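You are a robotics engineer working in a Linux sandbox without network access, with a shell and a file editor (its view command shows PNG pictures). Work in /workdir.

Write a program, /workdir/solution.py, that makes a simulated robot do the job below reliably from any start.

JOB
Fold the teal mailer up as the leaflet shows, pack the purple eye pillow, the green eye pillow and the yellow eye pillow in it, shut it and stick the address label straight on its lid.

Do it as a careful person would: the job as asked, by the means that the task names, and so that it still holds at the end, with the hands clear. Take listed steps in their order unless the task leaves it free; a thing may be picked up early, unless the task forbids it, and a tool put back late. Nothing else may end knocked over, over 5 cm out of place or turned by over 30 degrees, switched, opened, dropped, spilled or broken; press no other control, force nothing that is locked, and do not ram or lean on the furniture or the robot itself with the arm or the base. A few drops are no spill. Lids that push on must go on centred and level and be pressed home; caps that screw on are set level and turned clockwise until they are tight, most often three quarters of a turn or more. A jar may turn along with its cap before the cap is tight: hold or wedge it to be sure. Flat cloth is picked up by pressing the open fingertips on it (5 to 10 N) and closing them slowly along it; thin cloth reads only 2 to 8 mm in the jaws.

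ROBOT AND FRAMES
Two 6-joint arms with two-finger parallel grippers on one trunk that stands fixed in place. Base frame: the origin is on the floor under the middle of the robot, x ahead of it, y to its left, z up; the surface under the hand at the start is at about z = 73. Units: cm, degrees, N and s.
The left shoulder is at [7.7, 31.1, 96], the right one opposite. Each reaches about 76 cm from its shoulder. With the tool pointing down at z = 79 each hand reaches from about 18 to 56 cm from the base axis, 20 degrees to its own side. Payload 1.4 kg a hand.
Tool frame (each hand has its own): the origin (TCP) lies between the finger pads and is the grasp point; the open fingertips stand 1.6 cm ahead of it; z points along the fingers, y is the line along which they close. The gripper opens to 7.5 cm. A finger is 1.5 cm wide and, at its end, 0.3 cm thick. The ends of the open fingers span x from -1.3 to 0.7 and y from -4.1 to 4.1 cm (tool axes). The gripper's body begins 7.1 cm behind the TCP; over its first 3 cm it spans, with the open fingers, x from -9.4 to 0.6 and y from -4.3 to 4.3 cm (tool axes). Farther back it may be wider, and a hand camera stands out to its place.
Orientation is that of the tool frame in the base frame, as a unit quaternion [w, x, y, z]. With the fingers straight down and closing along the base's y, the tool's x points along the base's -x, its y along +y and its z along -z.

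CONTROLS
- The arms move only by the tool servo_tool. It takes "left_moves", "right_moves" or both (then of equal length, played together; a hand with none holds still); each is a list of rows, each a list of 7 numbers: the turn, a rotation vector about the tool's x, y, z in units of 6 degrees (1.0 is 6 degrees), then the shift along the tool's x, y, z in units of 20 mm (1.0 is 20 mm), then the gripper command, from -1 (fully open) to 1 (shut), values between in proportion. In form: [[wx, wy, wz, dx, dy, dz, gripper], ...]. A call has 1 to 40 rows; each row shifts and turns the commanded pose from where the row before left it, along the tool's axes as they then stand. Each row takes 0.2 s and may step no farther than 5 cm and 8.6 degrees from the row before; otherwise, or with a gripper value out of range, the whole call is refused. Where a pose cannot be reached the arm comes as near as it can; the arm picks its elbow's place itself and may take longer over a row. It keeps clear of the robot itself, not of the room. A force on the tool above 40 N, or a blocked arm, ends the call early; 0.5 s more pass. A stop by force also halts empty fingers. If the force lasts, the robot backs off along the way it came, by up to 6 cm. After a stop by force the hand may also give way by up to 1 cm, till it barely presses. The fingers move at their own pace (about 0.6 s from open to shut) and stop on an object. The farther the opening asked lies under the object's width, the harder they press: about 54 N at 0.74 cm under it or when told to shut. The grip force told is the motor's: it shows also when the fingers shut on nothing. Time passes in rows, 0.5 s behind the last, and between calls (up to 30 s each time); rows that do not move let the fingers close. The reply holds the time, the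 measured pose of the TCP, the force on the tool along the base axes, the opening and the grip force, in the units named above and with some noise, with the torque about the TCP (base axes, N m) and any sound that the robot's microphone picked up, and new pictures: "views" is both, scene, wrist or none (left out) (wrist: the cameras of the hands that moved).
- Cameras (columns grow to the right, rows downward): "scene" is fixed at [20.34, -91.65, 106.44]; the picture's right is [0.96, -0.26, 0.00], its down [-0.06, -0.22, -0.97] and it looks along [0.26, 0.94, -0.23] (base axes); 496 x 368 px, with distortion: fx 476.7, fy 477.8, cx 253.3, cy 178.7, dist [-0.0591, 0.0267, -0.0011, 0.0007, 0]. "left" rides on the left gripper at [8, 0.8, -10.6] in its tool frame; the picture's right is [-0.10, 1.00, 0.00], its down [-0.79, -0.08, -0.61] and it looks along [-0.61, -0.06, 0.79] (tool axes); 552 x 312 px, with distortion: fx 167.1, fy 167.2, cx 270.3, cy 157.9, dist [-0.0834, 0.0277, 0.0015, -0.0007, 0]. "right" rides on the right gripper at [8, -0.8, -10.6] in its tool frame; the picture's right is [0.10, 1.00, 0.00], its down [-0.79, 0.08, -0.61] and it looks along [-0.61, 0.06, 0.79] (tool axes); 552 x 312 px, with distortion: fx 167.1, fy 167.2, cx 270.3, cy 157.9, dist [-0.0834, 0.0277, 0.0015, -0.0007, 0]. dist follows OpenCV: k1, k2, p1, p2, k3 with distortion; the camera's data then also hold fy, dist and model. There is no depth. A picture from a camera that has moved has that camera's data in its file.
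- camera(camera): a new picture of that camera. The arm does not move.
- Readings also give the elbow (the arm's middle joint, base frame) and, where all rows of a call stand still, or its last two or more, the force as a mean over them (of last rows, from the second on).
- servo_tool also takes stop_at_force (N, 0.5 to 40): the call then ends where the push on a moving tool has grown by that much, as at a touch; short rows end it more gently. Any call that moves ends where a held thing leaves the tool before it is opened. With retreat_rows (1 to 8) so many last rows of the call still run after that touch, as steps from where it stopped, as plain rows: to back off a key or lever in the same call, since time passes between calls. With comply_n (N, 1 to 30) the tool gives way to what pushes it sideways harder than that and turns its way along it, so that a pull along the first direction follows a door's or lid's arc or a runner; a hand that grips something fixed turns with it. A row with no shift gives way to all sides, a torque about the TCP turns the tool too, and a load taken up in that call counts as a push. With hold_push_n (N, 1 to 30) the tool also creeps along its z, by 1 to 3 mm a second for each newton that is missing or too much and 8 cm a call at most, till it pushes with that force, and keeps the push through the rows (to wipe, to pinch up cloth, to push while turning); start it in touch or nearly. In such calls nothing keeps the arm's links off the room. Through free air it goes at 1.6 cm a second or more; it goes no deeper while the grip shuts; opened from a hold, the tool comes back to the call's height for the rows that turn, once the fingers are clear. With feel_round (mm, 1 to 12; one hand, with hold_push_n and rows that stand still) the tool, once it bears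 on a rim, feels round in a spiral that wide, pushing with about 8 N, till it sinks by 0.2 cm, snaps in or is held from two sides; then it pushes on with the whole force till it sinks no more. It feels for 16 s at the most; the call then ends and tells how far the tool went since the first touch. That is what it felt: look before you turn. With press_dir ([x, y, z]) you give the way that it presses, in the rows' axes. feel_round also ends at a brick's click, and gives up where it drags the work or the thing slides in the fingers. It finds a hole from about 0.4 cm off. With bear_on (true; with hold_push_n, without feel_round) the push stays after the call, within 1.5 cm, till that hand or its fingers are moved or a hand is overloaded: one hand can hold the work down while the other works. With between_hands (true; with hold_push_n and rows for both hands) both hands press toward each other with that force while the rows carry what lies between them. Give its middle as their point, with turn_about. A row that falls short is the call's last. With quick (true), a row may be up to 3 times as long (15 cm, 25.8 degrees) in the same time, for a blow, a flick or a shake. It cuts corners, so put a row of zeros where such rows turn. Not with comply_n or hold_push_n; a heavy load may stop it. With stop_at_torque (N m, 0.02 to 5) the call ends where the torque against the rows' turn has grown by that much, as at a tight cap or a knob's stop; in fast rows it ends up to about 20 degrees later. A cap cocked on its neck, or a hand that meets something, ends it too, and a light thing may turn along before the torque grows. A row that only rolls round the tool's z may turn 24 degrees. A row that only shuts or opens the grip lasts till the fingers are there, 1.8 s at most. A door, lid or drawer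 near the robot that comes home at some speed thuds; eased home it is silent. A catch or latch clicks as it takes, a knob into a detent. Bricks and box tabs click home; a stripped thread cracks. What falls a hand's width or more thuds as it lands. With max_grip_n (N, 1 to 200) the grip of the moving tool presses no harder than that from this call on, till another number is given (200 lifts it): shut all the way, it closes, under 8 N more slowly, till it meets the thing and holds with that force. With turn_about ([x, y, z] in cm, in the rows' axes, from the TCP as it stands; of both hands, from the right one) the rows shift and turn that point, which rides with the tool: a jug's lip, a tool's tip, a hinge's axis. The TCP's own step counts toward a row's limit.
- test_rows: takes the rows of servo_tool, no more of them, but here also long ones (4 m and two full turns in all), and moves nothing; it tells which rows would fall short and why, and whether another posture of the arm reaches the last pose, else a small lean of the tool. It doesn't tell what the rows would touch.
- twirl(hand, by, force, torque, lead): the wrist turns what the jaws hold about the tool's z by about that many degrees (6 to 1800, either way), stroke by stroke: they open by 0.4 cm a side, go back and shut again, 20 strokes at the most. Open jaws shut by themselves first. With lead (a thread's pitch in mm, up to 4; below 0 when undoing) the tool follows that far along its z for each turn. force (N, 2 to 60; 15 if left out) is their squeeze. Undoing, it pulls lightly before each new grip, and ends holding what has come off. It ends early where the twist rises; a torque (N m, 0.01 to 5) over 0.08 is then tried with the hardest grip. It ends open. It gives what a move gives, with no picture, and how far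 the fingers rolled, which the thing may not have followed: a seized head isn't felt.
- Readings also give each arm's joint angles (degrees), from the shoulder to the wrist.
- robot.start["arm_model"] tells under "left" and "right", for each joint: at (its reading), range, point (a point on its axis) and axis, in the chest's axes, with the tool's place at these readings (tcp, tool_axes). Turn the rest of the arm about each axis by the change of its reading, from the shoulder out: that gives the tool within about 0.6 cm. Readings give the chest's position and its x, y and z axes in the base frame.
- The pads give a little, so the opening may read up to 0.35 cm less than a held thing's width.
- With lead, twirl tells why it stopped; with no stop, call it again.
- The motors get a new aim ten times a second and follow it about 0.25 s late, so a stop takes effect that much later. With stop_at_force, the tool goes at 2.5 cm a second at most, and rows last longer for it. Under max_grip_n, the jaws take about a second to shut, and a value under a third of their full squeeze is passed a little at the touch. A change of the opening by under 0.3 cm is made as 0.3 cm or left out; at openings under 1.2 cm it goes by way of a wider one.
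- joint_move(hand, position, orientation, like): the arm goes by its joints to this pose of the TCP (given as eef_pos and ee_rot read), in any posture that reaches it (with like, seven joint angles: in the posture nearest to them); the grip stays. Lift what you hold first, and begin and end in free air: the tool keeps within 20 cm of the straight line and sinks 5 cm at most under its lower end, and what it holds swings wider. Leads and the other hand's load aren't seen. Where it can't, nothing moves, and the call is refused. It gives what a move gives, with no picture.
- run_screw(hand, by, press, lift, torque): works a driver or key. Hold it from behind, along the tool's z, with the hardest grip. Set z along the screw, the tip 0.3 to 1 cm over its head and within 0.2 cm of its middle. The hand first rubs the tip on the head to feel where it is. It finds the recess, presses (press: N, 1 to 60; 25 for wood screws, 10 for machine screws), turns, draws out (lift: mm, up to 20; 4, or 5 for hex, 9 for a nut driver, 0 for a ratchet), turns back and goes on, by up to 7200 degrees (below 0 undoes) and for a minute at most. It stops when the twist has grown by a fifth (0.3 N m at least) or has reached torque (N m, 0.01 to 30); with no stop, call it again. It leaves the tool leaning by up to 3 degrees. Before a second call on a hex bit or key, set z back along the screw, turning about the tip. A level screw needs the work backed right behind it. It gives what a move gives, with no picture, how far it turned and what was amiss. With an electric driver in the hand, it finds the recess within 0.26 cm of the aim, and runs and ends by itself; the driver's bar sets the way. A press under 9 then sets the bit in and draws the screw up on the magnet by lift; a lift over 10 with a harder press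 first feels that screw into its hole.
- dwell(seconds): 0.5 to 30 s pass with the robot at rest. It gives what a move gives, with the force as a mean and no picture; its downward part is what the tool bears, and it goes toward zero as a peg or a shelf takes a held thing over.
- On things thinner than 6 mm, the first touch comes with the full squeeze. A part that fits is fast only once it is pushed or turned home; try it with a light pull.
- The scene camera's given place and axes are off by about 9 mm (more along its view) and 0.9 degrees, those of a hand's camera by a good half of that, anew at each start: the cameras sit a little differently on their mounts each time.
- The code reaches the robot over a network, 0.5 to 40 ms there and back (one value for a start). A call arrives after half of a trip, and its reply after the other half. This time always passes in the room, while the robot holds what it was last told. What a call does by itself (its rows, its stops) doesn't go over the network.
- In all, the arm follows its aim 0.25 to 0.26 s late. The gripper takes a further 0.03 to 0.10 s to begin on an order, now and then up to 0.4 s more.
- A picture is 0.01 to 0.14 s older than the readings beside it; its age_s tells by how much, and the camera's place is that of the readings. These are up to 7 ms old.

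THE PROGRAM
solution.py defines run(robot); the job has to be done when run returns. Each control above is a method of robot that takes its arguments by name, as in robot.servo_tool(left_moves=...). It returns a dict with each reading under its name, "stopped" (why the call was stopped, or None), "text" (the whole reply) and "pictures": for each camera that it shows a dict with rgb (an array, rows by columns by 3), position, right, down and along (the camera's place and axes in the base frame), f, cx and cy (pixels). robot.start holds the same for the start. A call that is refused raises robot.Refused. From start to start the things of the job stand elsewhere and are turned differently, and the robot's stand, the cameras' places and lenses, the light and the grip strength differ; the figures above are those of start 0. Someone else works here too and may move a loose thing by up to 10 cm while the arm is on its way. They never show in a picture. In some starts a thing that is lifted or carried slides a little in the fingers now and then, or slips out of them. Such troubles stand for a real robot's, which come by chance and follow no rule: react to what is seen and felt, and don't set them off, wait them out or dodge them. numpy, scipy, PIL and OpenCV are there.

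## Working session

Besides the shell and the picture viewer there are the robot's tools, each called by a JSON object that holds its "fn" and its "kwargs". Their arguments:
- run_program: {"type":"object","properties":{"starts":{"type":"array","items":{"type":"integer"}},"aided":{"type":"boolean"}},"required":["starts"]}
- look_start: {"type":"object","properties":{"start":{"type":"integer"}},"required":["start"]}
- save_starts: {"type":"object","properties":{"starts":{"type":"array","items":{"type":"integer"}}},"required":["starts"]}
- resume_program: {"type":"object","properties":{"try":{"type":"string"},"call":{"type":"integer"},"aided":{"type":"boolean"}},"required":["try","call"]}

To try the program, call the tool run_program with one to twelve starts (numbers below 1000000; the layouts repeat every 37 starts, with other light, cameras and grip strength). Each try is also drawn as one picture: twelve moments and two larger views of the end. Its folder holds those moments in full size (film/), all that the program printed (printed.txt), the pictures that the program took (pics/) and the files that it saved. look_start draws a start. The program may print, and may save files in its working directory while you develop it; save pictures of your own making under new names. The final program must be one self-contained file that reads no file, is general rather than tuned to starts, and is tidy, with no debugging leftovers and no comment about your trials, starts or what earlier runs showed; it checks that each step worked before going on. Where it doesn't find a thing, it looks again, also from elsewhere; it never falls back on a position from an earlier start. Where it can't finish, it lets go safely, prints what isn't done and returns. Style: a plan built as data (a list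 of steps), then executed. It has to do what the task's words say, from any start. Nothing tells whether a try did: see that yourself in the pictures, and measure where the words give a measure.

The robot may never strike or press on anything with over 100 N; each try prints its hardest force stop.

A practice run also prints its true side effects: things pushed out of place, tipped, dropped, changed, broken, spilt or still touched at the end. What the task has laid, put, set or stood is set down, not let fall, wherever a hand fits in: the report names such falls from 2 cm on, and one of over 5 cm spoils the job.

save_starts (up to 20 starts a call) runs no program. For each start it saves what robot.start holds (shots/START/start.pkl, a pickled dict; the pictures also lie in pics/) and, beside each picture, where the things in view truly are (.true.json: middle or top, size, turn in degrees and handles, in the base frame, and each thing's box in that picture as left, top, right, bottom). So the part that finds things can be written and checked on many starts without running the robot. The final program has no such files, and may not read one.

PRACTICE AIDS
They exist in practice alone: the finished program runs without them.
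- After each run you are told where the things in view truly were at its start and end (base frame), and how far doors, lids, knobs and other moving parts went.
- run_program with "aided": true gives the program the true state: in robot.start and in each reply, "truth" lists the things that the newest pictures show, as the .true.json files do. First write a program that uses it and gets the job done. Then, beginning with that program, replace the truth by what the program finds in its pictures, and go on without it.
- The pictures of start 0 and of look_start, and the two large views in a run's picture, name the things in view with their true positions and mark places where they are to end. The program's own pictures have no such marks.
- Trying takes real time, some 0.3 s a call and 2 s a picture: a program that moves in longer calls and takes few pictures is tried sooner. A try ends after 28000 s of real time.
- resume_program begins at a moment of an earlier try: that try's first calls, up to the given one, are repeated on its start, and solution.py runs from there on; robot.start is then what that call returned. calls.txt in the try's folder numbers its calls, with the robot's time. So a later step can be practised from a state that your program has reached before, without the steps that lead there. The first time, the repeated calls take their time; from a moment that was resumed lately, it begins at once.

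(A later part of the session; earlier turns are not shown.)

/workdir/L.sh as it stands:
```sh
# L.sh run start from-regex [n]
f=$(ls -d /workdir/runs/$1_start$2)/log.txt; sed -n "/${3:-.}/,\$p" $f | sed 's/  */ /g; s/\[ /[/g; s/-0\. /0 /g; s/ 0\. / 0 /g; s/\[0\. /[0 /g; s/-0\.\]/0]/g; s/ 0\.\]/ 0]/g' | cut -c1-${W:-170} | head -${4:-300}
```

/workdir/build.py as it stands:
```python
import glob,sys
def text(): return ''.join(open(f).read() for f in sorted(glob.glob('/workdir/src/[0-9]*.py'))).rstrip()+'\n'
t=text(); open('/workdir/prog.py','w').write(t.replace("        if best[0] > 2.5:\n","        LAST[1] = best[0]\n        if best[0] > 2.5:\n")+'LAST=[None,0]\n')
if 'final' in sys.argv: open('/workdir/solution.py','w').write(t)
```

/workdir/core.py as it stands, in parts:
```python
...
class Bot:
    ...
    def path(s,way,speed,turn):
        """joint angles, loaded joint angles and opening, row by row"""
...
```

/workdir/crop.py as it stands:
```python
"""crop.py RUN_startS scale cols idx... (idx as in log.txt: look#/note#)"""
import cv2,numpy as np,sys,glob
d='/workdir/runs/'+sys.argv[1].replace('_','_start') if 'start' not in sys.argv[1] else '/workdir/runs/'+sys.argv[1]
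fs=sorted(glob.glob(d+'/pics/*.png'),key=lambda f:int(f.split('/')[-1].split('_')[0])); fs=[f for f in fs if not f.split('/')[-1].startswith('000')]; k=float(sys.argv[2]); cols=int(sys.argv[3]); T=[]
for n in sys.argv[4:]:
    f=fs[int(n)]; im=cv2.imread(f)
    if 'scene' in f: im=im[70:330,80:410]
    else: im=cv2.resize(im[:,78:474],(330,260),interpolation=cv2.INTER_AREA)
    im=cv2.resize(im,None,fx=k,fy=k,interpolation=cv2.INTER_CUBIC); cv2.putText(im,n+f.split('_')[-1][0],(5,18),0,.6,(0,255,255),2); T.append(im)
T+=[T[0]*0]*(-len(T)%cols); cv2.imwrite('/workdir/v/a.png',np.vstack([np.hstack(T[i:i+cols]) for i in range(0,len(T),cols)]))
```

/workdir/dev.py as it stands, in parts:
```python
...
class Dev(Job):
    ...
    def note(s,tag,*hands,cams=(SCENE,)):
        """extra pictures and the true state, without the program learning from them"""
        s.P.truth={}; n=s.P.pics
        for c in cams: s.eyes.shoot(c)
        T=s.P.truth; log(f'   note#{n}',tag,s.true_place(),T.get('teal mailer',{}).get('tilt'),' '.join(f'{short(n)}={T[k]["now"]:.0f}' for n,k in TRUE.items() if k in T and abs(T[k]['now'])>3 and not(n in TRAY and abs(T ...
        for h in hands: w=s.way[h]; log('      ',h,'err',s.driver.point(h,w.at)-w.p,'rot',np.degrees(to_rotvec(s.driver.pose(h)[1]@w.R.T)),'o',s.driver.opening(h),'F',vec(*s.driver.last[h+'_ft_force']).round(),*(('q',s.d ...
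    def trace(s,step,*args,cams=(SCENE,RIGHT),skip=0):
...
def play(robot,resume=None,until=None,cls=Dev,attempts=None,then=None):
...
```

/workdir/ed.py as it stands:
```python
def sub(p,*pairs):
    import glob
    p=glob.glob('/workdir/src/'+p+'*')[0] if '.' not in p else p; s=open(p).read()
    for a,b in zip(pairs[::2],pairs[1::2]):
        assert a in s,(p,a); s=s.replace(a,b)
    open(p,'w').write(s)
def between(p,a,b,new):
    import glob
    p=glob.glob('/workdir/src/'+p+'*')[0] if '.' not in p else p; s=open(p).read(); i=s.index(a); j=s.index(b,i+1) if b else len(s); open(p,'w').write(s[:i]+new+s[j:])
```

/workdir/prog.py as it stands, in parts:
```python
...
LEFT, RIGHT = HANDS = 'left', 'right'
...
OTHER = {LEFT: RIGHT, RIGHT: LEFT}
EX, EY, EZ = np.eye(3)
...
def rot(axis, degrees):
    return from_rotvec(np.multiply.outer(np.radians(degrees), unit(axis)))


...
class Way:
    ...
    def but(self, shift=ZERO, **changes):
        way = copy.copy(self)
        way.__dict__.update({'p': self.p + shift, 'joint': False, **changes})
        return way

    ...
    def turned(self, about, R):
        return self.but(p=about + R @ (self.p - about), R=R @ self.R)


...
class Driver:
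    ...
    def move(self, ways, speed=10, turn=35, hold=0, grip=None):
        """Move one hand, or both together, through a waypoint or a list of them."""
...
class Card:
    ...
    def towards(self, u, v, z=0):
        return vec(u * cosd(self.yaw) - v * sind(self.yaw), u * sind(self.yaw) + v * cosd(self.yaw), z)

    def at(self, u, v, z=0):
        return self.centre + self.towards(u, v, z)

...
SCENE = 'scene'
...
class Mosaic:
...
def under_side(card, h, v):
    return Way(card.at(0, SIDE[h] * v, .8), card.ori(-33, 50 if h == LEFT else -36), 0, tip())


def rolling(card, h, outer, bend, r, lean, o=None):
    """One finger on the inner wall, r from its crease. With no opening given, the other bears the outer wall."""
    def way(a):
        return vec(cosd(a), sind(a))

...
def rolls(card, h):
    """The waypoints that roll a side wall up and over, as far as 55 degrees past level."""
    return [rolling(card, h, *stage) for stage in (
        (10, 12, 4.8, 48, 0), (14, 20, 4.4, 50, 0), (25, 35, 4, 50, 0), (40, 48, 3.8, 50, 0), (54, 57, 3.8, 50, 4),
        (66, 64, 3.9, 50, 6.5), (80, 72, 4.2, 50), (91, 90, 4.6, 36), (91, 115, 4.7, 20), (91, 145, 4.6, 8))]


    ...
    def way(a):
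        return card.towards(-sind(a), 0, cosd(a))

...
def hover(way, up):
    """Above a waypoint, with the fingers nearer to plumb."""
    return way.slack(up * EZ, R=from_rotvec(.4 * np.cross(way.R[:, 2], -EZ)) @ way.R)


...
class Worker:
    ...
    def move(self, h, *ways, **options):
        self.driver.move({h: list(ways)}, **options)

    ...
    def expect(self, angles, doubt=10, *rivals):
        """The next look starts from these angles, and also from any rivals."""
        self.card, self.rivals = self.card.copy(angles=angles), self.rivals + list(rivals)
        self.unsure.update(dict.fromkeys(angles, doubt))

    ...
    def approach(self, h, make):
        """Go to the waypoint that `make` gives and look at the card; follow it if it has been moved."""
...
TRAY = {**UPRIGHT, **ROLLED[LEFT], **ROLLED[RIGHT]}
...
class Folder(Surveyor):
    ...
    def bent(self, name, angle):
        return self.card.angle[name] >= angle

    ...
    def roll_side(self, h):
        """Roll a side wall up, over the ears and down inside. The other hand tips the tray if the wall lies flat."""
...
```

```bash
cd /workdir; for s in 7 14 3; do echo "=== $s"; W=200 sh L.sh 097 $s '6.4 hold_ears' 34 | grep -v "^ *gaps\|STOP"; done
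```

```text
=== 7
[245] t=385 6.4 hold_ears
 look#84 l 207/52 [40.4 0.1 -4. ] err [0 0 -0.5] front=86(91) Lfe=86 Lbe=82(88) Lw=16 Ri=30 
[259] t=409 6.5 fold_ear right back
 look#86 r 272/54 [39.1 4.5 0.9] err [0 0.1 -0.5] front=87 back=92 Lfe=89 Lbe=89(95) Lw=16 Rbe=-13 Rw=-6 off [-0.3 -0.1 -0.3]
 look#88 r 260/48 [40.3 5.9 5.6] err [-0.1 0.2 0.1] front=87 lid=2(6) Lfe=89 Lbe=89(66) Lw=16 Rbe=86 Rw=-6 
[266] t=420 6.6 fold_ear right front
 look#90 r 289/33 [40.3 6. 5.5] err [-0.1 0.3 0 ] front=87 back=92 lid=2(7) Lfe=89 Lbe=89(66) Lw=16 
 look#92 r 286/27 [40.3 5.8 5.6] err [0 0.1 0.2] front=87 lid=2 Lfe=89 Lbe=89(66) Rfe=90(84) Rbe=86 Rw=-6 
[273] t=430 6.7 lock_side right
 look#94 r 216/36 [40.3 5.8 5.7] err [0 0.1 0.2] front=87 back=92 Lfe=89 Lbe=89(66) Lw=16 Ri=30 
 note#96 rolled [40.2 5.4 5.5] 0 Ri=63
 right err [-0.9 -0.1 -1. ] rot [-0.8 1.9 0.9] o 3.23 F [0 -1. 1.]
 latch False [0.22, 0.22]
 note#98 latched [40.2 5.4 5.5] 0 Ri=63
 look#100 r 253/24 [40.2 5.5 5.2] err [0 0.1 -0.3] front=87 back=92 Lfe=88 Lbe=89(67) Lw=16 Ri=63(50) 
 note#102 rolled [40.2 5.3 5.5] 0 Rbe=51 Ri=63
 right err [-1. 0.2 -0.8] rot [-0.4 1.6 1. ] o 3.18 F [0 0 0]
 latch False [0.05, 0.05]
 note#104 latched [40.2 5.3 4.5] 0 Rbe=51 Ri=63
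 look#106 r 235/31 [40.2 5.4 4.8] err [-0.1 0.1 0.3] front=87 back=92 Lfe=88 Lbe=89(67) Lw=16 Ri=63(52) 
 note#108 rolled [40.2 5.3 4.5] 0 Rbe=51 Ri=62
 right err [-1. 0.1 -0.8] rot [-0.6 1.9 1. ] o 3.2 F [-1. -2. 1.]
 latch False [0.06, 0.06]
 note#110 latched [40.2 5.3 4.5] 0 Rbe=51 Ri=62 Rw=-6
 TROUBLE the right side wall does not lock []
 note#112 trouble [40.2 5.3 4.5] 0 front=87 Lw=16 Rbe=51 Rw=-6
 RECOVER
 look#115 lr 518/22 [40.8 4.9 -0.3] err [0 0 -0.7] Lfe=85 Rfe=89 Rbe=51 Ri=62(49) Rw=-6 
[332] t=494 6.0 clamp_front
 look#118 r 303/14 [40.8 5. -0.3] err [0 0.1 -0.8] front=49 Lfe=85 Rfe=89 Rbe=51 Ri=62(49) Rw=-6 
[339] t=506 6.1 fold_ear left back
[339] t=506 6.2 fold_ear left front
=== 14
[269] t=408 6.4 hold_ears
 look#94 l 306/5 [40.2 -7.5 -4.4] err [0.1 0 0. ] front=86 Lfe=87 Lbe=81 Lw=16 Ri=42(47) 
[283] t=429 6.5 fold_ear right back
 look#96 r 225/6 [41. -7.8 0.9] err [0.1 -0.1 0.3] front=87(81) back=92 Lfe=90 Lbe=90 Lw=16 Rbe=-11 Rw=-5 
 look#98 r 180/12 [41. -7.6 1. ] err [0.1 0.1 0.4] front=87(81) back=92 Lfe=90 Lbe=90 Rbe=88 Rw=-5 
[290] t=441 6.6 fold_ear right front
 look#100 r 249/8 [41. -7.6 1. ] err [0.1 0.1 0.4] front=87 back=92 Lfe=90 Lbe=90 Lw=16 Ri=42(47) 
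 look#102 r 245/30 [41. -7.7 0.9] err [0.1 0 0.3] front=87(82) Lfe=90 Lbe=90 Rfe=88(84) Rbe=87(91) Rw=-5 
[297] t=450 6.7 lock_side right
 look#104 r 211/10 [41.1 -7.7 1.2] err [0.2 0 0.6] front=87(81) back=92 Lfe=90 Lbe=90 Lw=16 Ri=42(47) 
 note#106 rolled [40.9 -7.7 0.6] 0 Ri=66
 right err [-1.2 0.2 -0.8] rot [0.1 2.6 0.9] o 3.22 F [-1. 0 0]
 latch False [0.22, 0.22]
 note#108 latched [40.9 -7.7 0.6] 0 Ri=66 Rw=-5
 look#110 r 223/17 [41.1 -7.7 1. ] err [0.1 0 0.4] front=87(80) back=92 Lfe=90 Lbe=90 Lw=16 Ri=66(52) 
 note#112 rolled [40.9 -7.7 0.6] 0 Ri=66
 right err [-1.2 0.1 -0.8] rot [0 2.5 0.9] o 3.18 F [2. 0 1.]
 latch False [0.2, 0.2]
 note#114 latched [40.9 -7.7 0.6] 0 Ri=66 Rw=-5
 look#116 r 215/20 [41.1 -7.7 1. ] err [0.2 0 0.4] front=87(80) back=92 Lfe=90 Lbe=90 Lw=16 Ri=66(36) 
 note#118 rolled [40.9 -7.7 0.6] 0 Ri=66
 right err [-1.2 0.2 -0.8] rot [-0.1 2.6 0.8] o 3.2 F [-1. -1. 0]
 latch False [0.22, 0.22]
 note#120 latched [40.9 -7.7 0.6] 0 Ri=66 Rw=-5
 TROUBLE the right side wall does not lock []
 note#122 trouble [40.9 -7.7 0.6] 0 front=87 Lw=16 Rw=-4
 RECOVER
 look#125 lr 533/15 [42.3 -7.8 -3.7] err [0.1 0.1 0.7] Lfe=85 Rfe=87 Rbe=87 Ri=65(52) Rw=-4 
[356] t=513 6.0 clamp_front
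 look#128 r 306/5 [42.4 -7.7 -3.7] err [0.1 0.2 0.7] front=50 Lfe=85 Rfe=87 Rbe=87 Ri=65(52) Rw=-4 
[363] t=525 6.1 fold_ear left back
[363] t=525 6.2 fold_ear left front
=== 3
[220] t=352 6.4 hold_ears
 look#76 l 216/8 [40.9 -8.9 -1.6] err [0 -0.3 0 ] front=87 Lfe=86 Lbe=86 Lw=12 Ri=32(37) 
[234] t=374 6.5 fold_ear right back
 look#78 r 233/20 [39.8 0.2 -1. ] err [0.5 -0.2 -0.5] front=87 back=91(95) Lfe=89 Lbe=90 Lw=12 Rbe=-12 
 look#80 r 212/17 [39.8 0.3 -1.3] err [0.5 -0.1 -0.7] front=87 back=91 Lfe=89 Lbe=90 Rbe=91 
[241] t=386 6.6 fold_ear right front
 look#82 r 277/25 [39.6 0.2 -0.7] err [0.3 -0.2 -0.2] front=87 back=91 Lfe=89 Lbe=90 Lw=12 
 look#84 r 256/36 [39.3 0.1 -0.6] err [0.1 -0.3 0 ] front=87 Lfe=89 Lbe=90 Rfe=86 Rbe=90 
[248] t=395 6.7 lock_side right
 look#86 r 174/20 [39.3 0.2 -0.4] err [0.1 -0.2 0.1] front=87 back=91 Lfe=89 Lbe=90 Lw=12 Ri=32(37) 
 note#88 rolled [39.9 1.5 1.4] 0 Rfe=85 Ro=23 Rt=10 Ri=68
 right err [2.1 -4.7 0.4] rot [-9.1 -3.6 -5.7] o 3.3 F [4. -10. 5.]
 latch False [0.3, 0.3]
 note#90 latched [39.6 1.8 -0.6] 0 Rfe=85 Ro=20 Rt=10 Ri=72
 look#92 r 184/51 [39.6 1.8 -1. ] err [0 0 -0.4] front=87 back=91 Lfe=92 Lbe=91 Lw=12 Ri=38(79) 
 look#94 r 191/85 [39.7 2. -0.9] err [0 0.2 -0.3] front=87 back=91 Lfe=92 Lbe=91 Lw=12 Ri=38(94) 
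 note#96 rolled [39.6 1.8 -0.6] 0 Rt=10 Ri=137
 right err [0 -0.3 -0.1] rot [-1.1 0.1 -0.2] o 3.17 F [0 -1. 2.]
 latch False [0.85, 0.85]
 note#98 latched [39.7 1.6 -0.6] 0 Rt=59 Ri=108
 look#100 r 183/49 [39.7 1.6 -1.3] err [0 0 -0.8] front=87 back=91 Lfe=92 Lbe=91 Lw=12 Ri=74(66) 
 note#102 rolled [39.7 1.6 -0.6] 0 Rt=51 Ri=100
 right err [-0.7 -0.2 -0.5] rot [-0.7 1.4 0.6] o 3.23 F [0 0 2.]
 latch False [0.82, 0.82]
 note#104 latched [39.7 1.5 -0.6] 0 Rt=61 Ri=109
 TROUBLE the right side wall does not lock []
 note#106 trouble [39.7 1.5 -0.6] 0 front=87 Rfe=86 Ro=52 Rt=41 Ri=74
 RECOVER
 look#109 lr 535/19 [39.8 1. -4.2] err [0 -0.1 0.3] Lfe=83 Rfe=86 Rbe=89 Ro=49 Ri=66(73) 
[339] t=504 6.0 clamp_front
 look#112 r 307/13 [39.7 1. -4.2] err [0 -0.1 0.4] front=50 Lfe=83 Rfe=86 Rbe=89 Ro=49 Ri=66(75) 
```

```bash
cd /workdir; for s in 10 11 4 9; do echo "=== $s"; W=160 sh L.sh 097 $s '6.7 lock_side' 18 | grep -v "^ *gaps\|look#\|6\.[0-3] "; done; python3 - <<'E'
from ed import *
sub('/workdir/crop.py',"if not f.split('/')[-1].startswith('000')]","if not f.split('/')[-1].startswith('000')]; fs=fs[1:] if 'scene' in fs[0] and 'scene' in fs[1] else fs")
E
ls runs/097_start7/pics | grep png | head -5;  python3 crop.py 097_7 1.5 4 94 95 96 97 98 99 100 101
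```

```text
=== 10
[279] t=429 6.7 lock_side right
 STOP stopped in row 13 (right hand): the held thing left the tool; the comm of 13
 note#99 rolled [39.2 8.6 1.4] 0 Rt=9 Ri=134
 right err [0.3 0.1 0.5] rot [-0.1 -1. 0 ] o 3.08 F [0 -2. 2.]
 latch False [1.39, 0.94]
 note#101 latched [39.3 8.6 1.4] 0 Rt=61 Ri=111
 STOP stopped in row 11 (right hand): the held thing left the tool; the comm of 13
 note#105 rolled [39.9 9. 3.4] 0 Rfe=105 Ro=86 Rt=-10 Ri=129
 right err [0.2 0.7 1.8] rot [3. 0 -0.1] o 4.1 F [-5. -8. 10.]
 latch False [3.47, 3.47]
 note#107 latched [40.2 9.1 4.4] 0 Rfe=101 Ro=86 Rt=-5 Ri=128
 note#113 rolled [40.2 9.1 4.4] 0 Ri=137
 right err [-0.7 0 0.6] rot [0.3 1.5 0.5] o 3.58 F [-2. -3. 5.]
 latch False [3.1, 3.1]
=== 11
[288] t=453 6.7 lock_side right
 note#102 rolled [43.3 6.6 21.3] 0 Lfe=62 Lbe=73 Rfe=102 Rt=4 Rw=-4
 latch False [0.0, 0.0]
 note#104 latched [43.3 6.6 21.3] 0 Lfe=62 Lbe=73 Rfe=102 Rt=6 Ri=86 Rw=-4
 right err [2.4 0.7 3.9] rot [3. -5.9 -1. ] o 3.28 F [-2. -3. 8.]
 latch False [0.0, 0.0]
 right err [1.9 0.7 4. ] rot [3.1 -4.3 -0.2] o 3.28 F [-5. -7. 14.]
 latch False [0.0, 0.0]
=== 4
[274] t=425 6.7 lock_side right
 STOP stopped in row 13 (right hand): the held thing left the tool; the comm of 13
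 note#99 rolled [42.8 4.5 7.2] 0 Rfe=86 Ro=23 Rt=10 Ri=68 Rw=-6
 right err [2.8 -4.5 0.7] rot [-7.7 -5.2 -5.9] o 3.33 F [5. -9. 6.]
 latch False [0.31, 0.31]
 note#101 latched [42.7 4.6 6.2] 0 Rfe=86 Ro=24 Rt=10 Ri=68 Rw=-6
 note#105 rolled [41.8 3.3 3.2] 0 Rt=11 Ri=132 Rw=-7
 right err [0.6 -0.8 0.4] rot [-1.8 -1.2 -1.1] o 3.22 F [0 -2. 4.]
 STOP stopped in row 4 (right hand): the arm was blocked; the commanded pose of 4
 TROUBLE stopped in row 4 (right hand): the arm was blocked; the commanded pose is now the measured one [1.34, 0.84]
 note#107 trouble [42.4 3.4 4.2] 1 front=85 Rt=64 Ri=111 Rw=-7
 RECOVER
 TROUBLE the mailer is not in sight [1.34, 0.84]
=== 9
[332] t=494 6.7 lock_side right
 note#112 rolled [41. -1.5 -0.4] 0 Rt=10 Ri=138
 right err [0 0.1 -0.1] rot [-0.5 0.1 0.2] o 3.0 F [0 -1. 3.]
 STOP stopped in row 6 (right hand): the held thing left the tool; the comma of 6
 STOP stopped in row 4 (right hand): the arm was blocked; the commanded pose of 4
 !! heard: click, click
 TROUBLE stopped in row 4 (right hand): the arm was blocked; the commanded pose is now the measured one [0.92, 0.92]
 note#114 trouble [41.4 -1.4 0.6] 0 front=86 Lw=13 Rt=83 Ri=96
 RECOVER
 done already
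[373] t=541 7.0 take_tray left
[380] t=549 7.1 fold_ear left back
[380] t=549 7.2 fold_ear left front
[380] t=549 7.3 flatten_wing
000_left.png
000_right.png
000_scene.png
003_scene.png
004_left.png
```

View /workdir/v/a.png

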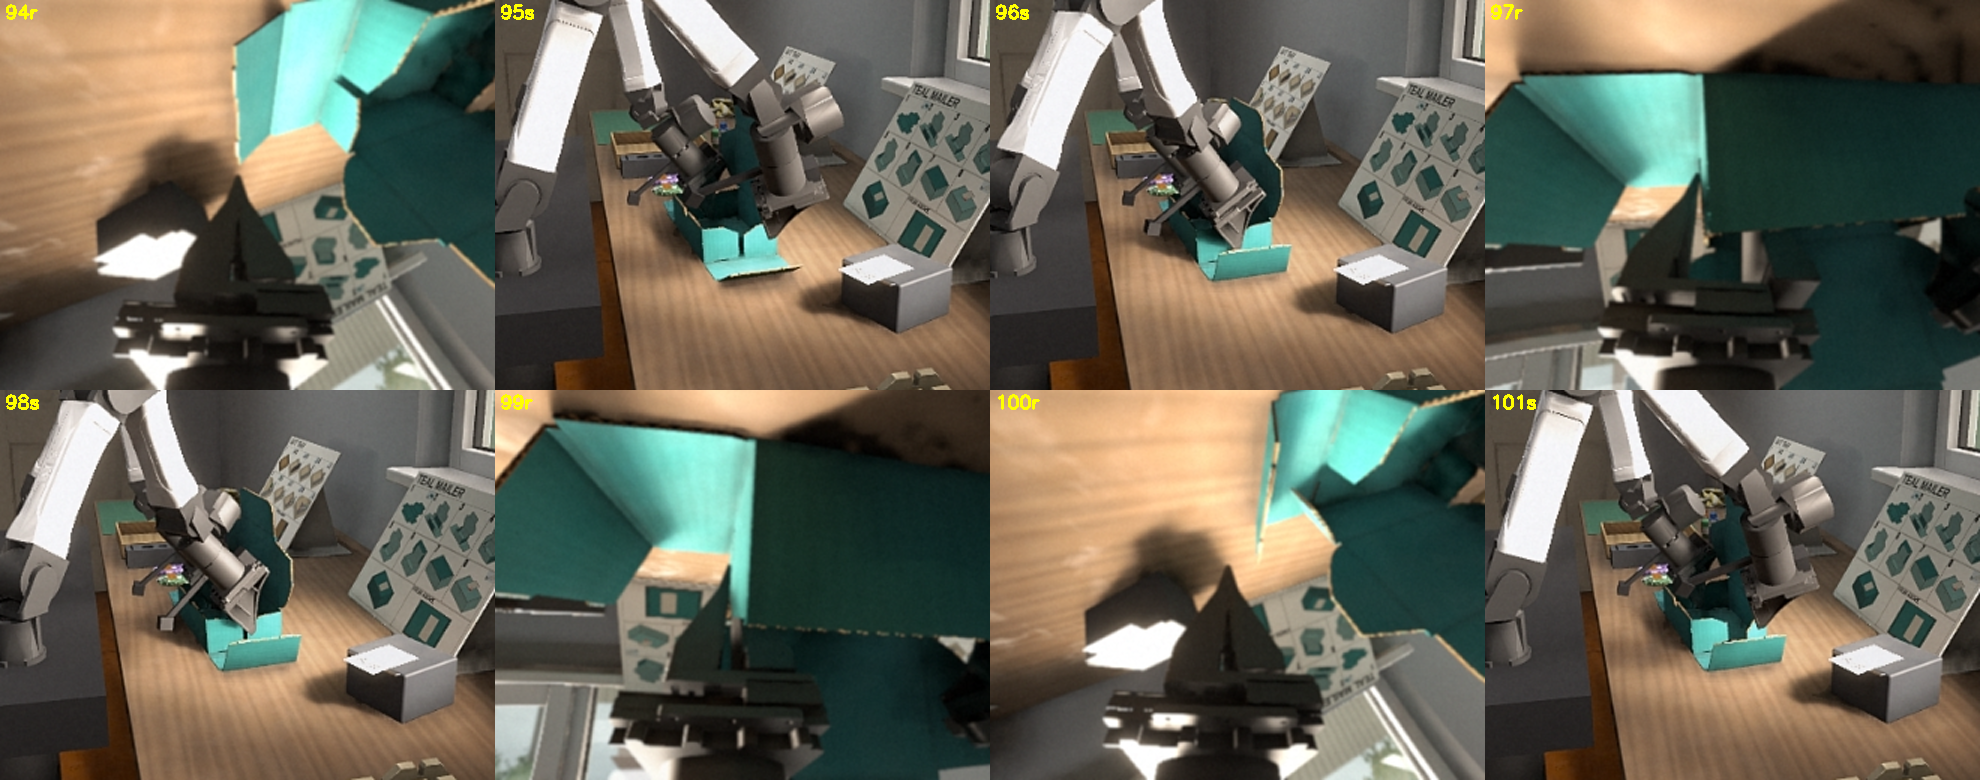

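```bash
cd /workdir; sed -n 1,28p src/3_card.py; sed -n 65,68p src/3_card.py; sed -n 94,97p src/3_card.py; grep -h -A3 "6.7 lock_side" runs/091_start*/log.txt runs/089_start*/log.txt runs/097_start{9,10}/log.txt | grep -E "rolled" | cut -c1-100;  grep -h -B1 "6.7 lock_side" runs/091_start*/log.txt runs/097_start{9,10,4,11}/log.txt | grep look | sed 's/.*\] //'| cut -c1-100
cat > solution.py <<'E'
import sys; sys.path.insert(0,'/workdir')
from dev import *
def then(s):
    h=RIGHT; g=LEFT; held=s.way[g]
    s.approach(h, lambda: hover(under_side(s.card, h, 25.7), 9)); card,ways=s.card,rolls(s.card,h)
    s.move(h, under_side(card, h, 25.7), under_side(card, h, 22.6)); s.note('under',h,g,cams=(SCENE,h))
    s.driver.move({g: [held.but(F=-3 * EZ), held], h: ways[:2]}, turn=15); s.note('w2',h,g,cams=(SCENE,h))
    for i in (2,3,4):
        s.move(h,ways[i],speed=8); s.note(f'w{i+1}',h,cams=(SCENE,h))
def run(robot): play(robot,resume=('097_start14',297),then=then)
E
```

```text
# ---------------------------------------------------------------- the mailer

def card_panels():
    """Parent, a point of the crease, the direction away from it and the outline of each panel of the flat card.

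    The origin is the middle of the base; u runs from its front to its back and v to the left.
    """
    def mirrored(half):
        return half + [(u, -v) for u, v in half[::-1]]

    panels = {'base': (None, None, None, mirrored([(-6.65, 10.8), (6.65, 10.8)])),
              'front': ('base', (-6.65, 0), (-1, 0), mirrored([(-6.65, 10.45), (-13.12, 10.45)])),
              'back': ('base', (6.65, 0), (1, 0), mirrored([(6.65, 10.45), (13.16, 10.45)])),
              'lid': ('back', (13.16, 0), (1, 0), mirrored([(13.16, 9.7), (26.1, 9.7)])),
              'tuck': ('lid', (26.1, 0), (1, 0), mirrored([(26.1, 9.3), (30.3, 9.1), (31.28, 8.67), (31.88, 7.6)]))}
    ear = [(6.9, 10.5), (6.9, 16.1), (7.3, 16.52), (11.3, 16.52), (12.78, 14.1), (12.92, 10.5)]
    wing = [(13.3, 9.7), (14.3, 11.88), (16.5, 13.82), (18.7, 15.04), (23.3, 15.04), (25.2, 9.7)]
    for h, k in SIDE.items():
        for name, parent, v, outline in (
                ('front ear', 'front', 10.5, [(-u, v) for u, v in ear]), ('back ear', 'back', 10.5, ear),
                ('outer', 'base', 10.8, [(-6.7, 10.8), (-6.7, 17.33), (6.7, 17.33), (6.7, 10.8)]),
                ('top', f'{h} outer', 17.33, [(-6.43, 17.33), (-6.43, 18.01), (6.43, 18.01), (6.43, 17.33)]),
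                ('inner', f'{h} top', 18.01, [(-6.43, 18.01), (-6.18, 24.27), (6.18, 24.27), (6.43, 18.01)]),
                ('wing', 'lid', 9.7, wing)):
            panels[f'{h} {name}'] = parent, (0, k * v), (0, k), [(u, k * v) for u, v in outline]
    return panels


def crease(angle, length, rest=0):
    """The moment, in N cm, that holds a crease of this length at this angle."""
    return length / 42 * np.clip(angle - rest, 0, .33 * angle + 10.7)

    def ori(self, tilt=0, lean=0, roll=0):
        """Fingers down, with the wrist tilted along u and leaning along v, and all that turned by roll."""
        return rot(EZ, self.yaw + roll) @ rot(EX, -lean) @ rot(EY, tilt) @ DOWN

   note#88 rolled [41.3 -5.7  1.2] 0 Lfe=88 Lbe=89 Rfe=90 Rbe=90 Ro=89 Rt=9 Ri=135
   note#120 rolled [42.1 -5.6  0.2] 0 Lfe=88 Lbe=89 Rfe=89 Rbe=90 Ro=88 Rt=6 Ri=133
   note#92 rolled [40.9  2.4  0.4] 0 Lfe=89 Lbe=90 Rfe=90 Rbe=90 Ro=90 Rt=11 Ri=131
   note#124 rolled [42.   2.5 -1.6] 0 Lfe=88 Lbe=89 Rfe=89 Rbe=90 Ro=88 Rt=50 Ri=101
   note#112 rolled [41.  -1.5 -0.4] 0 Rt=10 Ri=138
   note#99 rolled [39.2  8.6  1.4] 0 Rt=9 Ri=134
   note#133 rolled [40.2  9.   3.4] 0 Rbe=97 Ro=83 Rt=35 Ri=94
   note#165 rolled [39.   8.4  1.4] 0 Rt=87
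 front=85 lid=3 Lfe=88 Lbe=88(94) Rfe=89(83) Rbe=87(91) 
 front=87 Lfe=89 Lbe=90(93) Rfe=88 Rbe=87 
 front=86 back=90 Lfe=92 Lbe=91(98) Rfe=86 Rbe=89(94) 
 front=87 Lfe=89 Lbe=89(93) Rfe=88 Rbe=97 
 front=86 Lfe=88 Lbe=88(95) Rfe=87(80) Rbe=94 Rw=-6 
 front=66 Lfe=67(85) Lbe=77(83) Lw=11 Rfe=90 Rbe=87 Rw=-2 
```

{"fn": "resume_program", "kwargs": {"try": "097_start14", "call": 297, "aided": true}}

```text
start 14: the program ran to its end; ended at 459 s after 18 calls; force stops 0; side effects: order box is still touched; order box left front ear is still touched; order box left back ear is still touched; order box left side is still touched; picture: runs/098_start14/film.png
truly, at the start (base frame, cm): teal mailer middle [43.4, -1.7, 73.1], turned -124.0 degrees; eye pillow middle [34.2, 34.3, 73.9], turned -34.0 degrees; teal mailer inside top [43.7, -2.0, 73.3], turned -124.0 degrees; eye pillow middle [57.4, 36.8, 73.9], turned 136.0 degrees; eye pillow middle [68.7, 22.3, 73.9], turned 37.0 degrees; address label middle [51.5, -42.4, 80.5], turned -81.0 degrees; teal mailer left front ear middle [42.9, 14.9, 73.1], turned to -0.0 degrees (shut 90.0, open 0.0); teal mailer right front ear middle [27.7, -7.4, 73.1], turned to -0.0 degrees (shut 90.0, open 0.0); teal mailer front wall middle [35.2, 3.8, 73.1], turned to 0.0 degrees (shut 90.0, open 0.0); teal mailer right wall top middle [33.4, -16.4, 73.1], turned to 0.0 degrees (shut 90.0, open 0.0); teal mailer right outer wall middle [35.4, -13.4, 73.1], turned to 0.0 degrees (shut 90.0, open 0.0); teal mailer right inner wall middle [31.4, -19.3, 73.1], turned to 0.0 degrees (shut 90.0, open 0.0); teal mailer left outer wall middle [51.3, 9.9, 73.1], turned to 0.0 degrees (shut 90.0, open 0.0);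 teal mailer left wall top middle [53.3, 12.9, 73.1], turned to 0.0 degrees (shut 90.0, open 0.0); teal mailer left inner wall middle [55.3, 15.8, 73.1], turned to 0.0 degrees (shut 90.0, open 0.0); foam insert middle [41.7, 48.5, 75.3], turned -89.0 degrees
truly, at the end (base frame, cm): teal mailer middle [42.0, -8.2, 73.1], turned -89.0 degrees; eye pillow middle [34.2, 34.3, 73.9], turned -34.0 degrees; teal mailer inside top [42.4, -8.2, 73.3], turned -89.0 degrees; eye pillow middle [57.4, 36.8, 73.9], turned 136.0 degrees; eye pillow middle [68.7, 22.3, 73.9], turned 37.0 degrees; address label middle [51.5, -42.4, 80.5], turned -81.0 degrees; teal mailer left front ear middle [38.0, 2.3, 76.4], turned to 89.5 degrees (shut 90.0, open 0.0); teal mailer left outer wall middle [41.8, 5.9, 73.2], turned to 0.0 degrees (shut 90.0, open 0.0); teal mailer left back ear middle [45.4, 2.4, 76.2], turned to 89.6 degrees (shut 90.0, open 0.0); teal mailer left wall top middle [41.7, 9.5, 73.2], turned to 0.0 degrees (shut 90.0, open 0.0); teal mailer right inner wall middle [42.4, -28.5, 75.4], turned to 44.1 degrees (shut 90.0, open 0.0); teal mailer right lid wing middle [48.9, -20.2, 86.3], turned to -4.6 degrees (shut 90.0, open 0.0); teal mailer right back ear middle [45.8, -18.7, 76.2], turned to 87.4 degrees (shut 90.0, open 0.0); teal mailer right front ear middle [38.4, -18.9, 76.4], turned to 87.5 degrees (shut 90.0, open 0.0); teal mailer right wall top middle [42.4, -25.9, 73.2], turned to -0.3 degrees (shut 90.0, open 0.0); teal mailer right outer wall middle [42.3, -22.3, 73.2], turned to 0.0 degrees (shut 90.0, open 0.0)
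truly, parts that move: teal mailer left front ear turns from 90 (shut) to 0 (open) degrees: -0 at the start, -0 to 165.5 on the way, 89.5 at the end; teal mailer right front ear turns from 90 (shut) to 0 (open) degrees: -0 at the start, -0.4 to 166.8 on the way, 87.5 at the end; teal mailer front wall turns from 90 (shut) to 0 (open) degrees: 0 at the start, 0 to 86.7 on the way, 86.6 at the end; teal mailer right wall top turns from 90 (shut) to 0 (open) degrees: 0 at the start, -4.6 to 4.5 on the way, -0.3 at the end; teal mailer right outer wall turns from 90 (shut) to 0 (open) degrees: 0 at the start, -0.9 to 8.9 on the way, 0 at the end; teal mailer right inner wall turns from 90 (shut) to 0 (open) degrees: 0 at the start, 0 to 81.6 on the way, 44.1 at the end; teal mailer left outer wall turns from 90 (shut) to 0 (open) degrees: 0 at the start, 0 to 0.3 on the way, 0 at the end; teal mailer left wall top turns from 90 (shut) to 0 (open) degrees: 0 at the start, 0 to 0 on the way, 0 at the end
```

```bash
cd /workdir; W=200 sh L.sh 098 14; python3 crop.py 098_14 1.5 4 4 5 6 7 8 9 10 11
```

```text
 look#0 r 213/10 [41.1 -7.7 1.2] err [0.2 0 0.6] front=87(81) back=92 Lfe=90 Lbe=90 Lw=16 Ri=42(47) 
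 note#2 under [40.9 -7.7 0.6] 0 front=87 Ri=42
 right err [-0.1 0 0 ] rot [0.1 0.4 0.3] o 0.0 F [1. -1. -1.]
 left err [-1.1 0.3 -0.9] rot [0.9 2.4 -0.1] o 0.22 F [-1. 0 12.]
 note#4 w2 [40.9 -7.7 0.6] 0 front=87 Ri=45
 right err [-0.2 0.1 0 ] rot [0.5 0.2 -0.1] o 0.0 F [1. -1. -1.]
 left err [-1.1 0.4 -0.9] rot [1. 2.4 0 ] o 0.22 F [-1. 1. 12.]
 note#6 w3 [40.9 -7.7 0.6] 0 Ro=9 Rt=4 Ri=58
 right err [0 -0.1 -0.1] rot [0 0.1 0.1] o 0.0 F [0 -2. -2.]
 note#8 w4 [40.9 -7.7 0.6] 0 Ri=44 Rw=-5
 right err [-0.2 0.2 0 ] rot [0.3 0.4 0.2] o 0.0 F [2. -1. -2.]
 note#10 w5 [40.9 -7.7 0.6] 0 Ri=44 Rw=-5
 right err [-0.3 0.3 0 ] rot [0.2 0.6 0.6] o 4.0 F [0 -1. 0]
```

View /workdir/v/a.png

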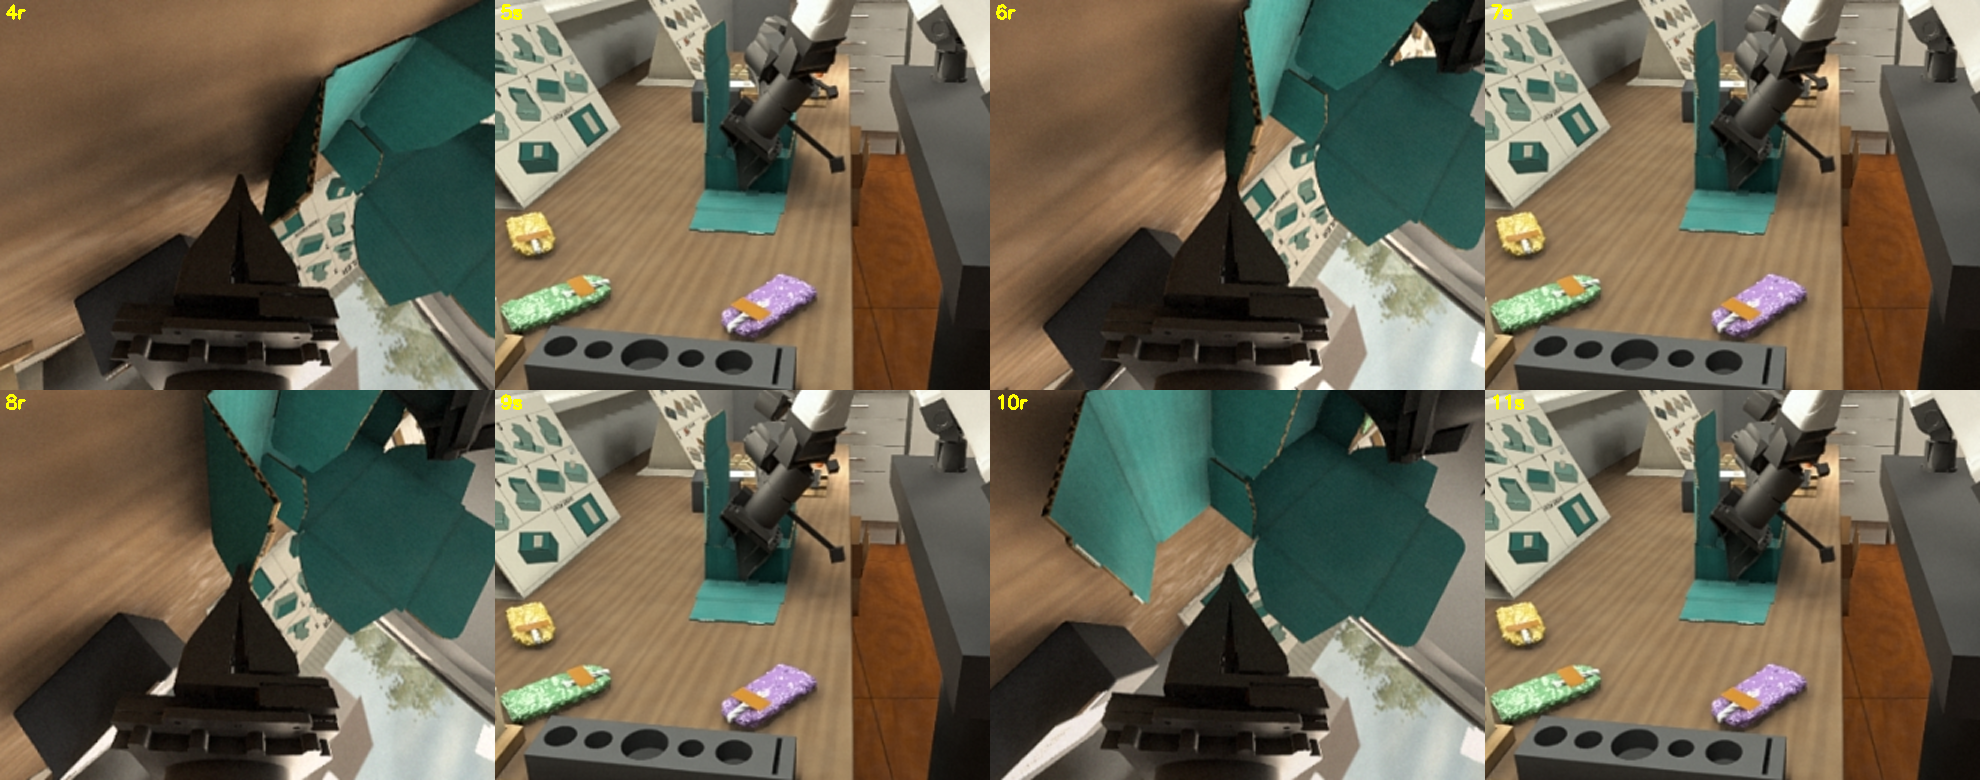

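```bash
cd /workdir; cat > /tmp/e.py <<'E'
from ed import *
between('7a','def rolls','def side_grip','''def rolls(card, h, flat=False):
    """The waypoints that roll a side wall up and over, as far as 55 degrees past level."""
    rising = ((10, 12, 4.8), (14, 20, 4.4), (25, 35, 3.8), (40, 48, 3.5)) if flat else (
        (6, 46, 2.4), (18, 50, 2.4), (32, 54, 2.6), (45, 57, 3))
    return [rolling(card, h, *stage) for stage in (
        *((*stage, 50, 0) for stage in rising), (56, 60, 3.4, 50, 3), (67, 66, 3.8, 50, 6.5), (80, 72, 4.2, 50),
        (91, 90, 4.6, 36), (91, 115, 4.7, 20), (91, 145, 4.6, 8))]


''')
between('8b','    def roll_side','    def latch_side','''    def roll_side(self, h):
        """Roll a side wall up, over the ears and down inside. The other hand tips the tray if the wall lies flat."""
        g, held = OTHER[h], self.way[OTHER[h]]
        self.approach(h, lambda: hover(under_side(self.card, h, 25.7), 9))
        card, flat, eased = self.card, not self.bent(f'{h} inner', 15), held.but(.3 * EZ * (g == LEFT), F=-2 * EZ)
        ways = rolls(card, h, flat)
        self.move(g, eased, *[eased.turned(card.at(0, -10.8), rot(card.towards(1, 0), 7))] * flat, turn=15)
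        self.move(h, under_side(card, h, 25.7), under_side(card, h, 22.6 if flat else 20.5))
        self.driver.move({g: [eased] * 2 + [held if flat else eased] * 2 + [held] * 2, h: ways[:6]}, speed=8, turn=20)
        self.move(h, *ways[6:], speed=5)
        self.expect({f'{h} outer': 47, f'{h} top': 35, f'{h} inner': 50}, 15)

''')
E
PYTHONPATH=. python3 /tmp/e.py; python3 build.py; cat > solution.py <<'E'
import sys; sys.path.insert(0,'/workdir')
from dev import *
def then(s):
    h=RIGHT; g=LEFT; held=s.way[g]; eased=held.but(.3*EZ,F=-2*EZ)
    s.approach(h, lambda: hover(under_side(s.card, h, 25.7), 9)); card,ways=s.card,rolls(s.card,h)
    s.move(g,eased); s.move(h, under_side(card, h, 25.7), under_side(card, h, 20.5)); s.note('under',g,cams=(SCENE,h))
    for i in range(10):
        s.driver.move({h:ways[i],g:eased if i<4 else held},speed=8 if i<6 else 5); s.note(f'w{i+1}',*([h] if i>5 else []),cams=(SCENE,h))
    s.trace('latch_side',h)
def run(robot): play(robot,resume=('097_start14',297),then=then)
E
python3 - <<'E'
from ed import *
sub('/workdir/dev.py',"and not(n in TRAY and abs(T[k]['now']-90)<3)))","and not(n in TRAY and abs(T[k]['now']-90)<(3 if 'ear' in n or 'left' in n else 0))))")
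E
```

```text
(no output)
```

{"fn": "resume_program", "kwargs": {"try": "097_start14", "call": 297, "aided": true}}

```text
start 14: the program ran to its end; ended at 469 s after 44 calls; force stops 0; side effects: order box is still touched; order box right front ear is still touched; order box left front ear is still touched; order box right back ear is still touched; order box left back ear is still touched; picture: runs/099_start14/film.png
truly, at the start (base frame, cm): teal mailer middle [43.4, -1.7, 73.1], turned -124.0 degrees; eye pillow middle [34.2, 34.3, 73.9], turned -34.0 degrees; teal mailer inside top [43.7, -2.0, 73.3], turned -124.0 degrees; eye pillow middle [57.4, 36.8, 73.9], turned 136.0 degrees; eye pillow middle [68.7, 22.3, 73.9], turned 37.0 degrees; address label middle [51.5, -42.4, 80.5], turned -81.0 degrees; teal mailer left front ear middle [42.9, 14.9, 73.1], turned to -0.0 degrees (shut 90.0, open 0.0); teal mailer right front ear middle [27.7, -7.4, 73.1], turned to -0.0 degrees (shut 90.0, open 0.0); teal mailer front wall middle [35.2, 3.8, 73.1], turned to 0.0 degrees (shut 90.0, open 0.0); teal mailer right wall top middle [33.4, -16.4, 73.1], turned to 0.0 degrees (shut 90.0, open 0.0); teal mailer right outer wall middle [35.4, -13.4, 73.1], turned to 0.0 degrees (shut 90.0, open 0.0); teal mailer right inner wall middle [31.4, -19.3, 73.1], turned to 0.0 degrees (shut 90.0, open 0.0); teal mailer left outer wall middle [51.3, 9.9, 73.1], turned to 0.0 degrees (shut 90.0, open 0.0); teal mailer left wall top middle [53.3, 12.9, 73.1], turned to 0.0 degrees (shut 90.0, open 0.0); teal mailer left inner wall middle [55.3, 15.8, 73.1], turned to 0.0 degrees (shut 90.0, open 0.0); foam insert middle [41.7, 48.5, 75.3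], turned -89.0 degrees
truly, at the end (base frame, cm): teal mailer middle [42.0, -8.2, 73.1], turned -89.0 degrees; eye pillow middle [34.2, 34.3, 73.9], turned -34.0 degrees; eye pillow middle [57.4, 36.8, 73.9], turned 136.0 degrees; eye pillow middle [68.7, 22.3, 73.9], turned 37.0 degrees; address label middle [51.5, -42.4, 80.5], turned -81.0 degrees; teal mailer right back ear middle [45.7, -18.7, 76.2], turned to 88.5 degrees (shut 90.0, open 0.0); teal mailer left front ear middle [38.0, 2.3, 76.4], turned to 89.6 degrees (shut 90.0, open 0.0); teal mailer left outer wall middle [41.7, 5.9, 73.2], turned to 0.0 degrees (shut 90.0, open 0.0); teal mailer left back ear middle [45.4, 2.4, 76.2], turned to 89.6 degrees (shut 90.0, open 0.0); teal mailer right front ear middle [38.3, -18.8, 76.4], turned to 88.2 degrees (shut 90.0, open 0.0); teal mailer right outer wall middle [42.3, -22.3, 73.2], turned to 0.1 degrees (shut 90.0, open 0.0); teal mailer left wall top middle [41.7, 9.5, 73.2], turned to 0.0 degrees (shut 90.0, open 0.0); teal mailer right wall top middle [42.3, -25.9, 73.2], turned to -0.6 degrees (shut 90.0, open 0.0); teal mailer right inner wall middle [42.4, -28.5, 75.4], turned to 44.5 degrees (shut 90.0, open 0.0); teal mailer right lid wing middle [48.8, -20.2, 86.3], turned to -4.6 degrees (shut 90.0, open 0.0); teal mailer left inner wall middle [41.6, 13.0, 73.2], turned to -0.0 degrees (shut 90.0, open 0.0)
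truly, parts that move: teal mailer left front ear turns from 90 (shut) to 0 (open) degrees: -0 at the start, -0 to 89.6 on the way, 89.6 at the end; teal mailer right front ear turns from 90 (shut) to 0 (open) degrees: -0 at the start, -0 to 88.2 on the way, 88.2 at the end; teal mailer front wall turns from 90 (shut) to 0 (open) degrees: 0 at the start, 0 to 86.6 on the way, 86.5 at the end; teal mailer right wall top turns from 90 (shut) to 0 (open) degrees: 0 at the start, -0.6 to 8 on the way, -0.6 at the end; teal mailer right outer wall turns from 90 (shut) to 0 (open) degrees: 0 at the start, 0 to 12.6 on the way, 0.1 at the end; teal mailer right inner wall turns from 90 (shut) to 0 (open) degrees: 0 at the start, 0 to 72.4 on the way, 44.5 at the end; teal mailer left outer wall turns from 90 (shut) to 0 (open) degrees: 0 at the start, 0 to 0 on the way, 0 at the end; teal mailer left wall top turns from 90 (shut) to 0 (open) degrees: 0 at the start, 0 to 0 on the way, 0 at the end
```

```bash
cd /workdir; W=200 sh L.sh 099 14
```

```text
 look#0 r 206/17 [41.1 -7.7 1.2] err [0.2 0 0.6] front=87(81) back=92 Lfe=90 Lbe=90 Lw=16 Ri=42(47) 
 note#2 under [41. -7.7 0.6] 0 front=87 Ri=51
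 left err [-0.8 0.3 -0.7] rot [0.8 1.4 0.2] o 0.22 F [0 0 -1.]
 note#4 w1 [41. -7.7 0.6] 0 front=86 Ro=4 Ri=50
 note#6 w2 [41. -7.7 0.6] 0 front=86 Ro=12 Rt=4 Ri=54
 note#8 w3 [40.9 -7.7 0.6] 0 Ro=12 Rt=8 Ri=72 Rw=-5
 note#10 w4 [40.9 -7.7 0.6] 0 Ri=44 Rw=-5
 note#12 w5 [40.9 -7.7 0.6] 0 Ri=44 Rw=-5
 note#14 w6 [40.9 -7.7 0.6] 0 Ri=44 Rw=-5
 note#16 w7 [40.9 -7.7 0.6] 0 Ri=44 Rw=-5
 right err [-0.4 0 -0.4] rot [-0.1 1.4 0.3] o 5.3 F [0 0 0]
 note#18 w8 [40.9 -7.7 0.6] 0 front=86 Rw=-5
 right err [-1.3 0.1 -1.1] rot [-0.7 3. 0.8] o 6.0 F [-1. 0 0]
 note#20 w9 [40.9 -7.7 0.6] 0 front=86 Ri=44
 right err [-1.5 0 -1. ] rot [-0.6 3.2 1. ] o 5.0 F [2. 0 -2.]
 note#22 w10 [40.9 -7.7 0.6] 0 front=86 Ri=44
 right err [-1.2 0.1 -0.8] rot [0.1 2.3 1.2] o 3.2 F [-1. 0 0]
 note#24 rolled [40.9 -7.7 0.6] 0 front=86 Ri=44
 right err [-1.2 0.1 -0.8] rot [0.1 2.3 1.2] o 3.2 F [-1. 0 0]
 note#26 latch_side 1 [40.9 -7.7 0.6] 0 Ri=44 Rw=-5
 right err [-0.3 0 -0.3] rot [0.1 0.7 0.5] o 0.22 F [0 1. 0]
 latch False [0.22, 0.22]
 note#28 latched [40.9 -7.7 0.6] 0 Ri=44 Rw=-5
```

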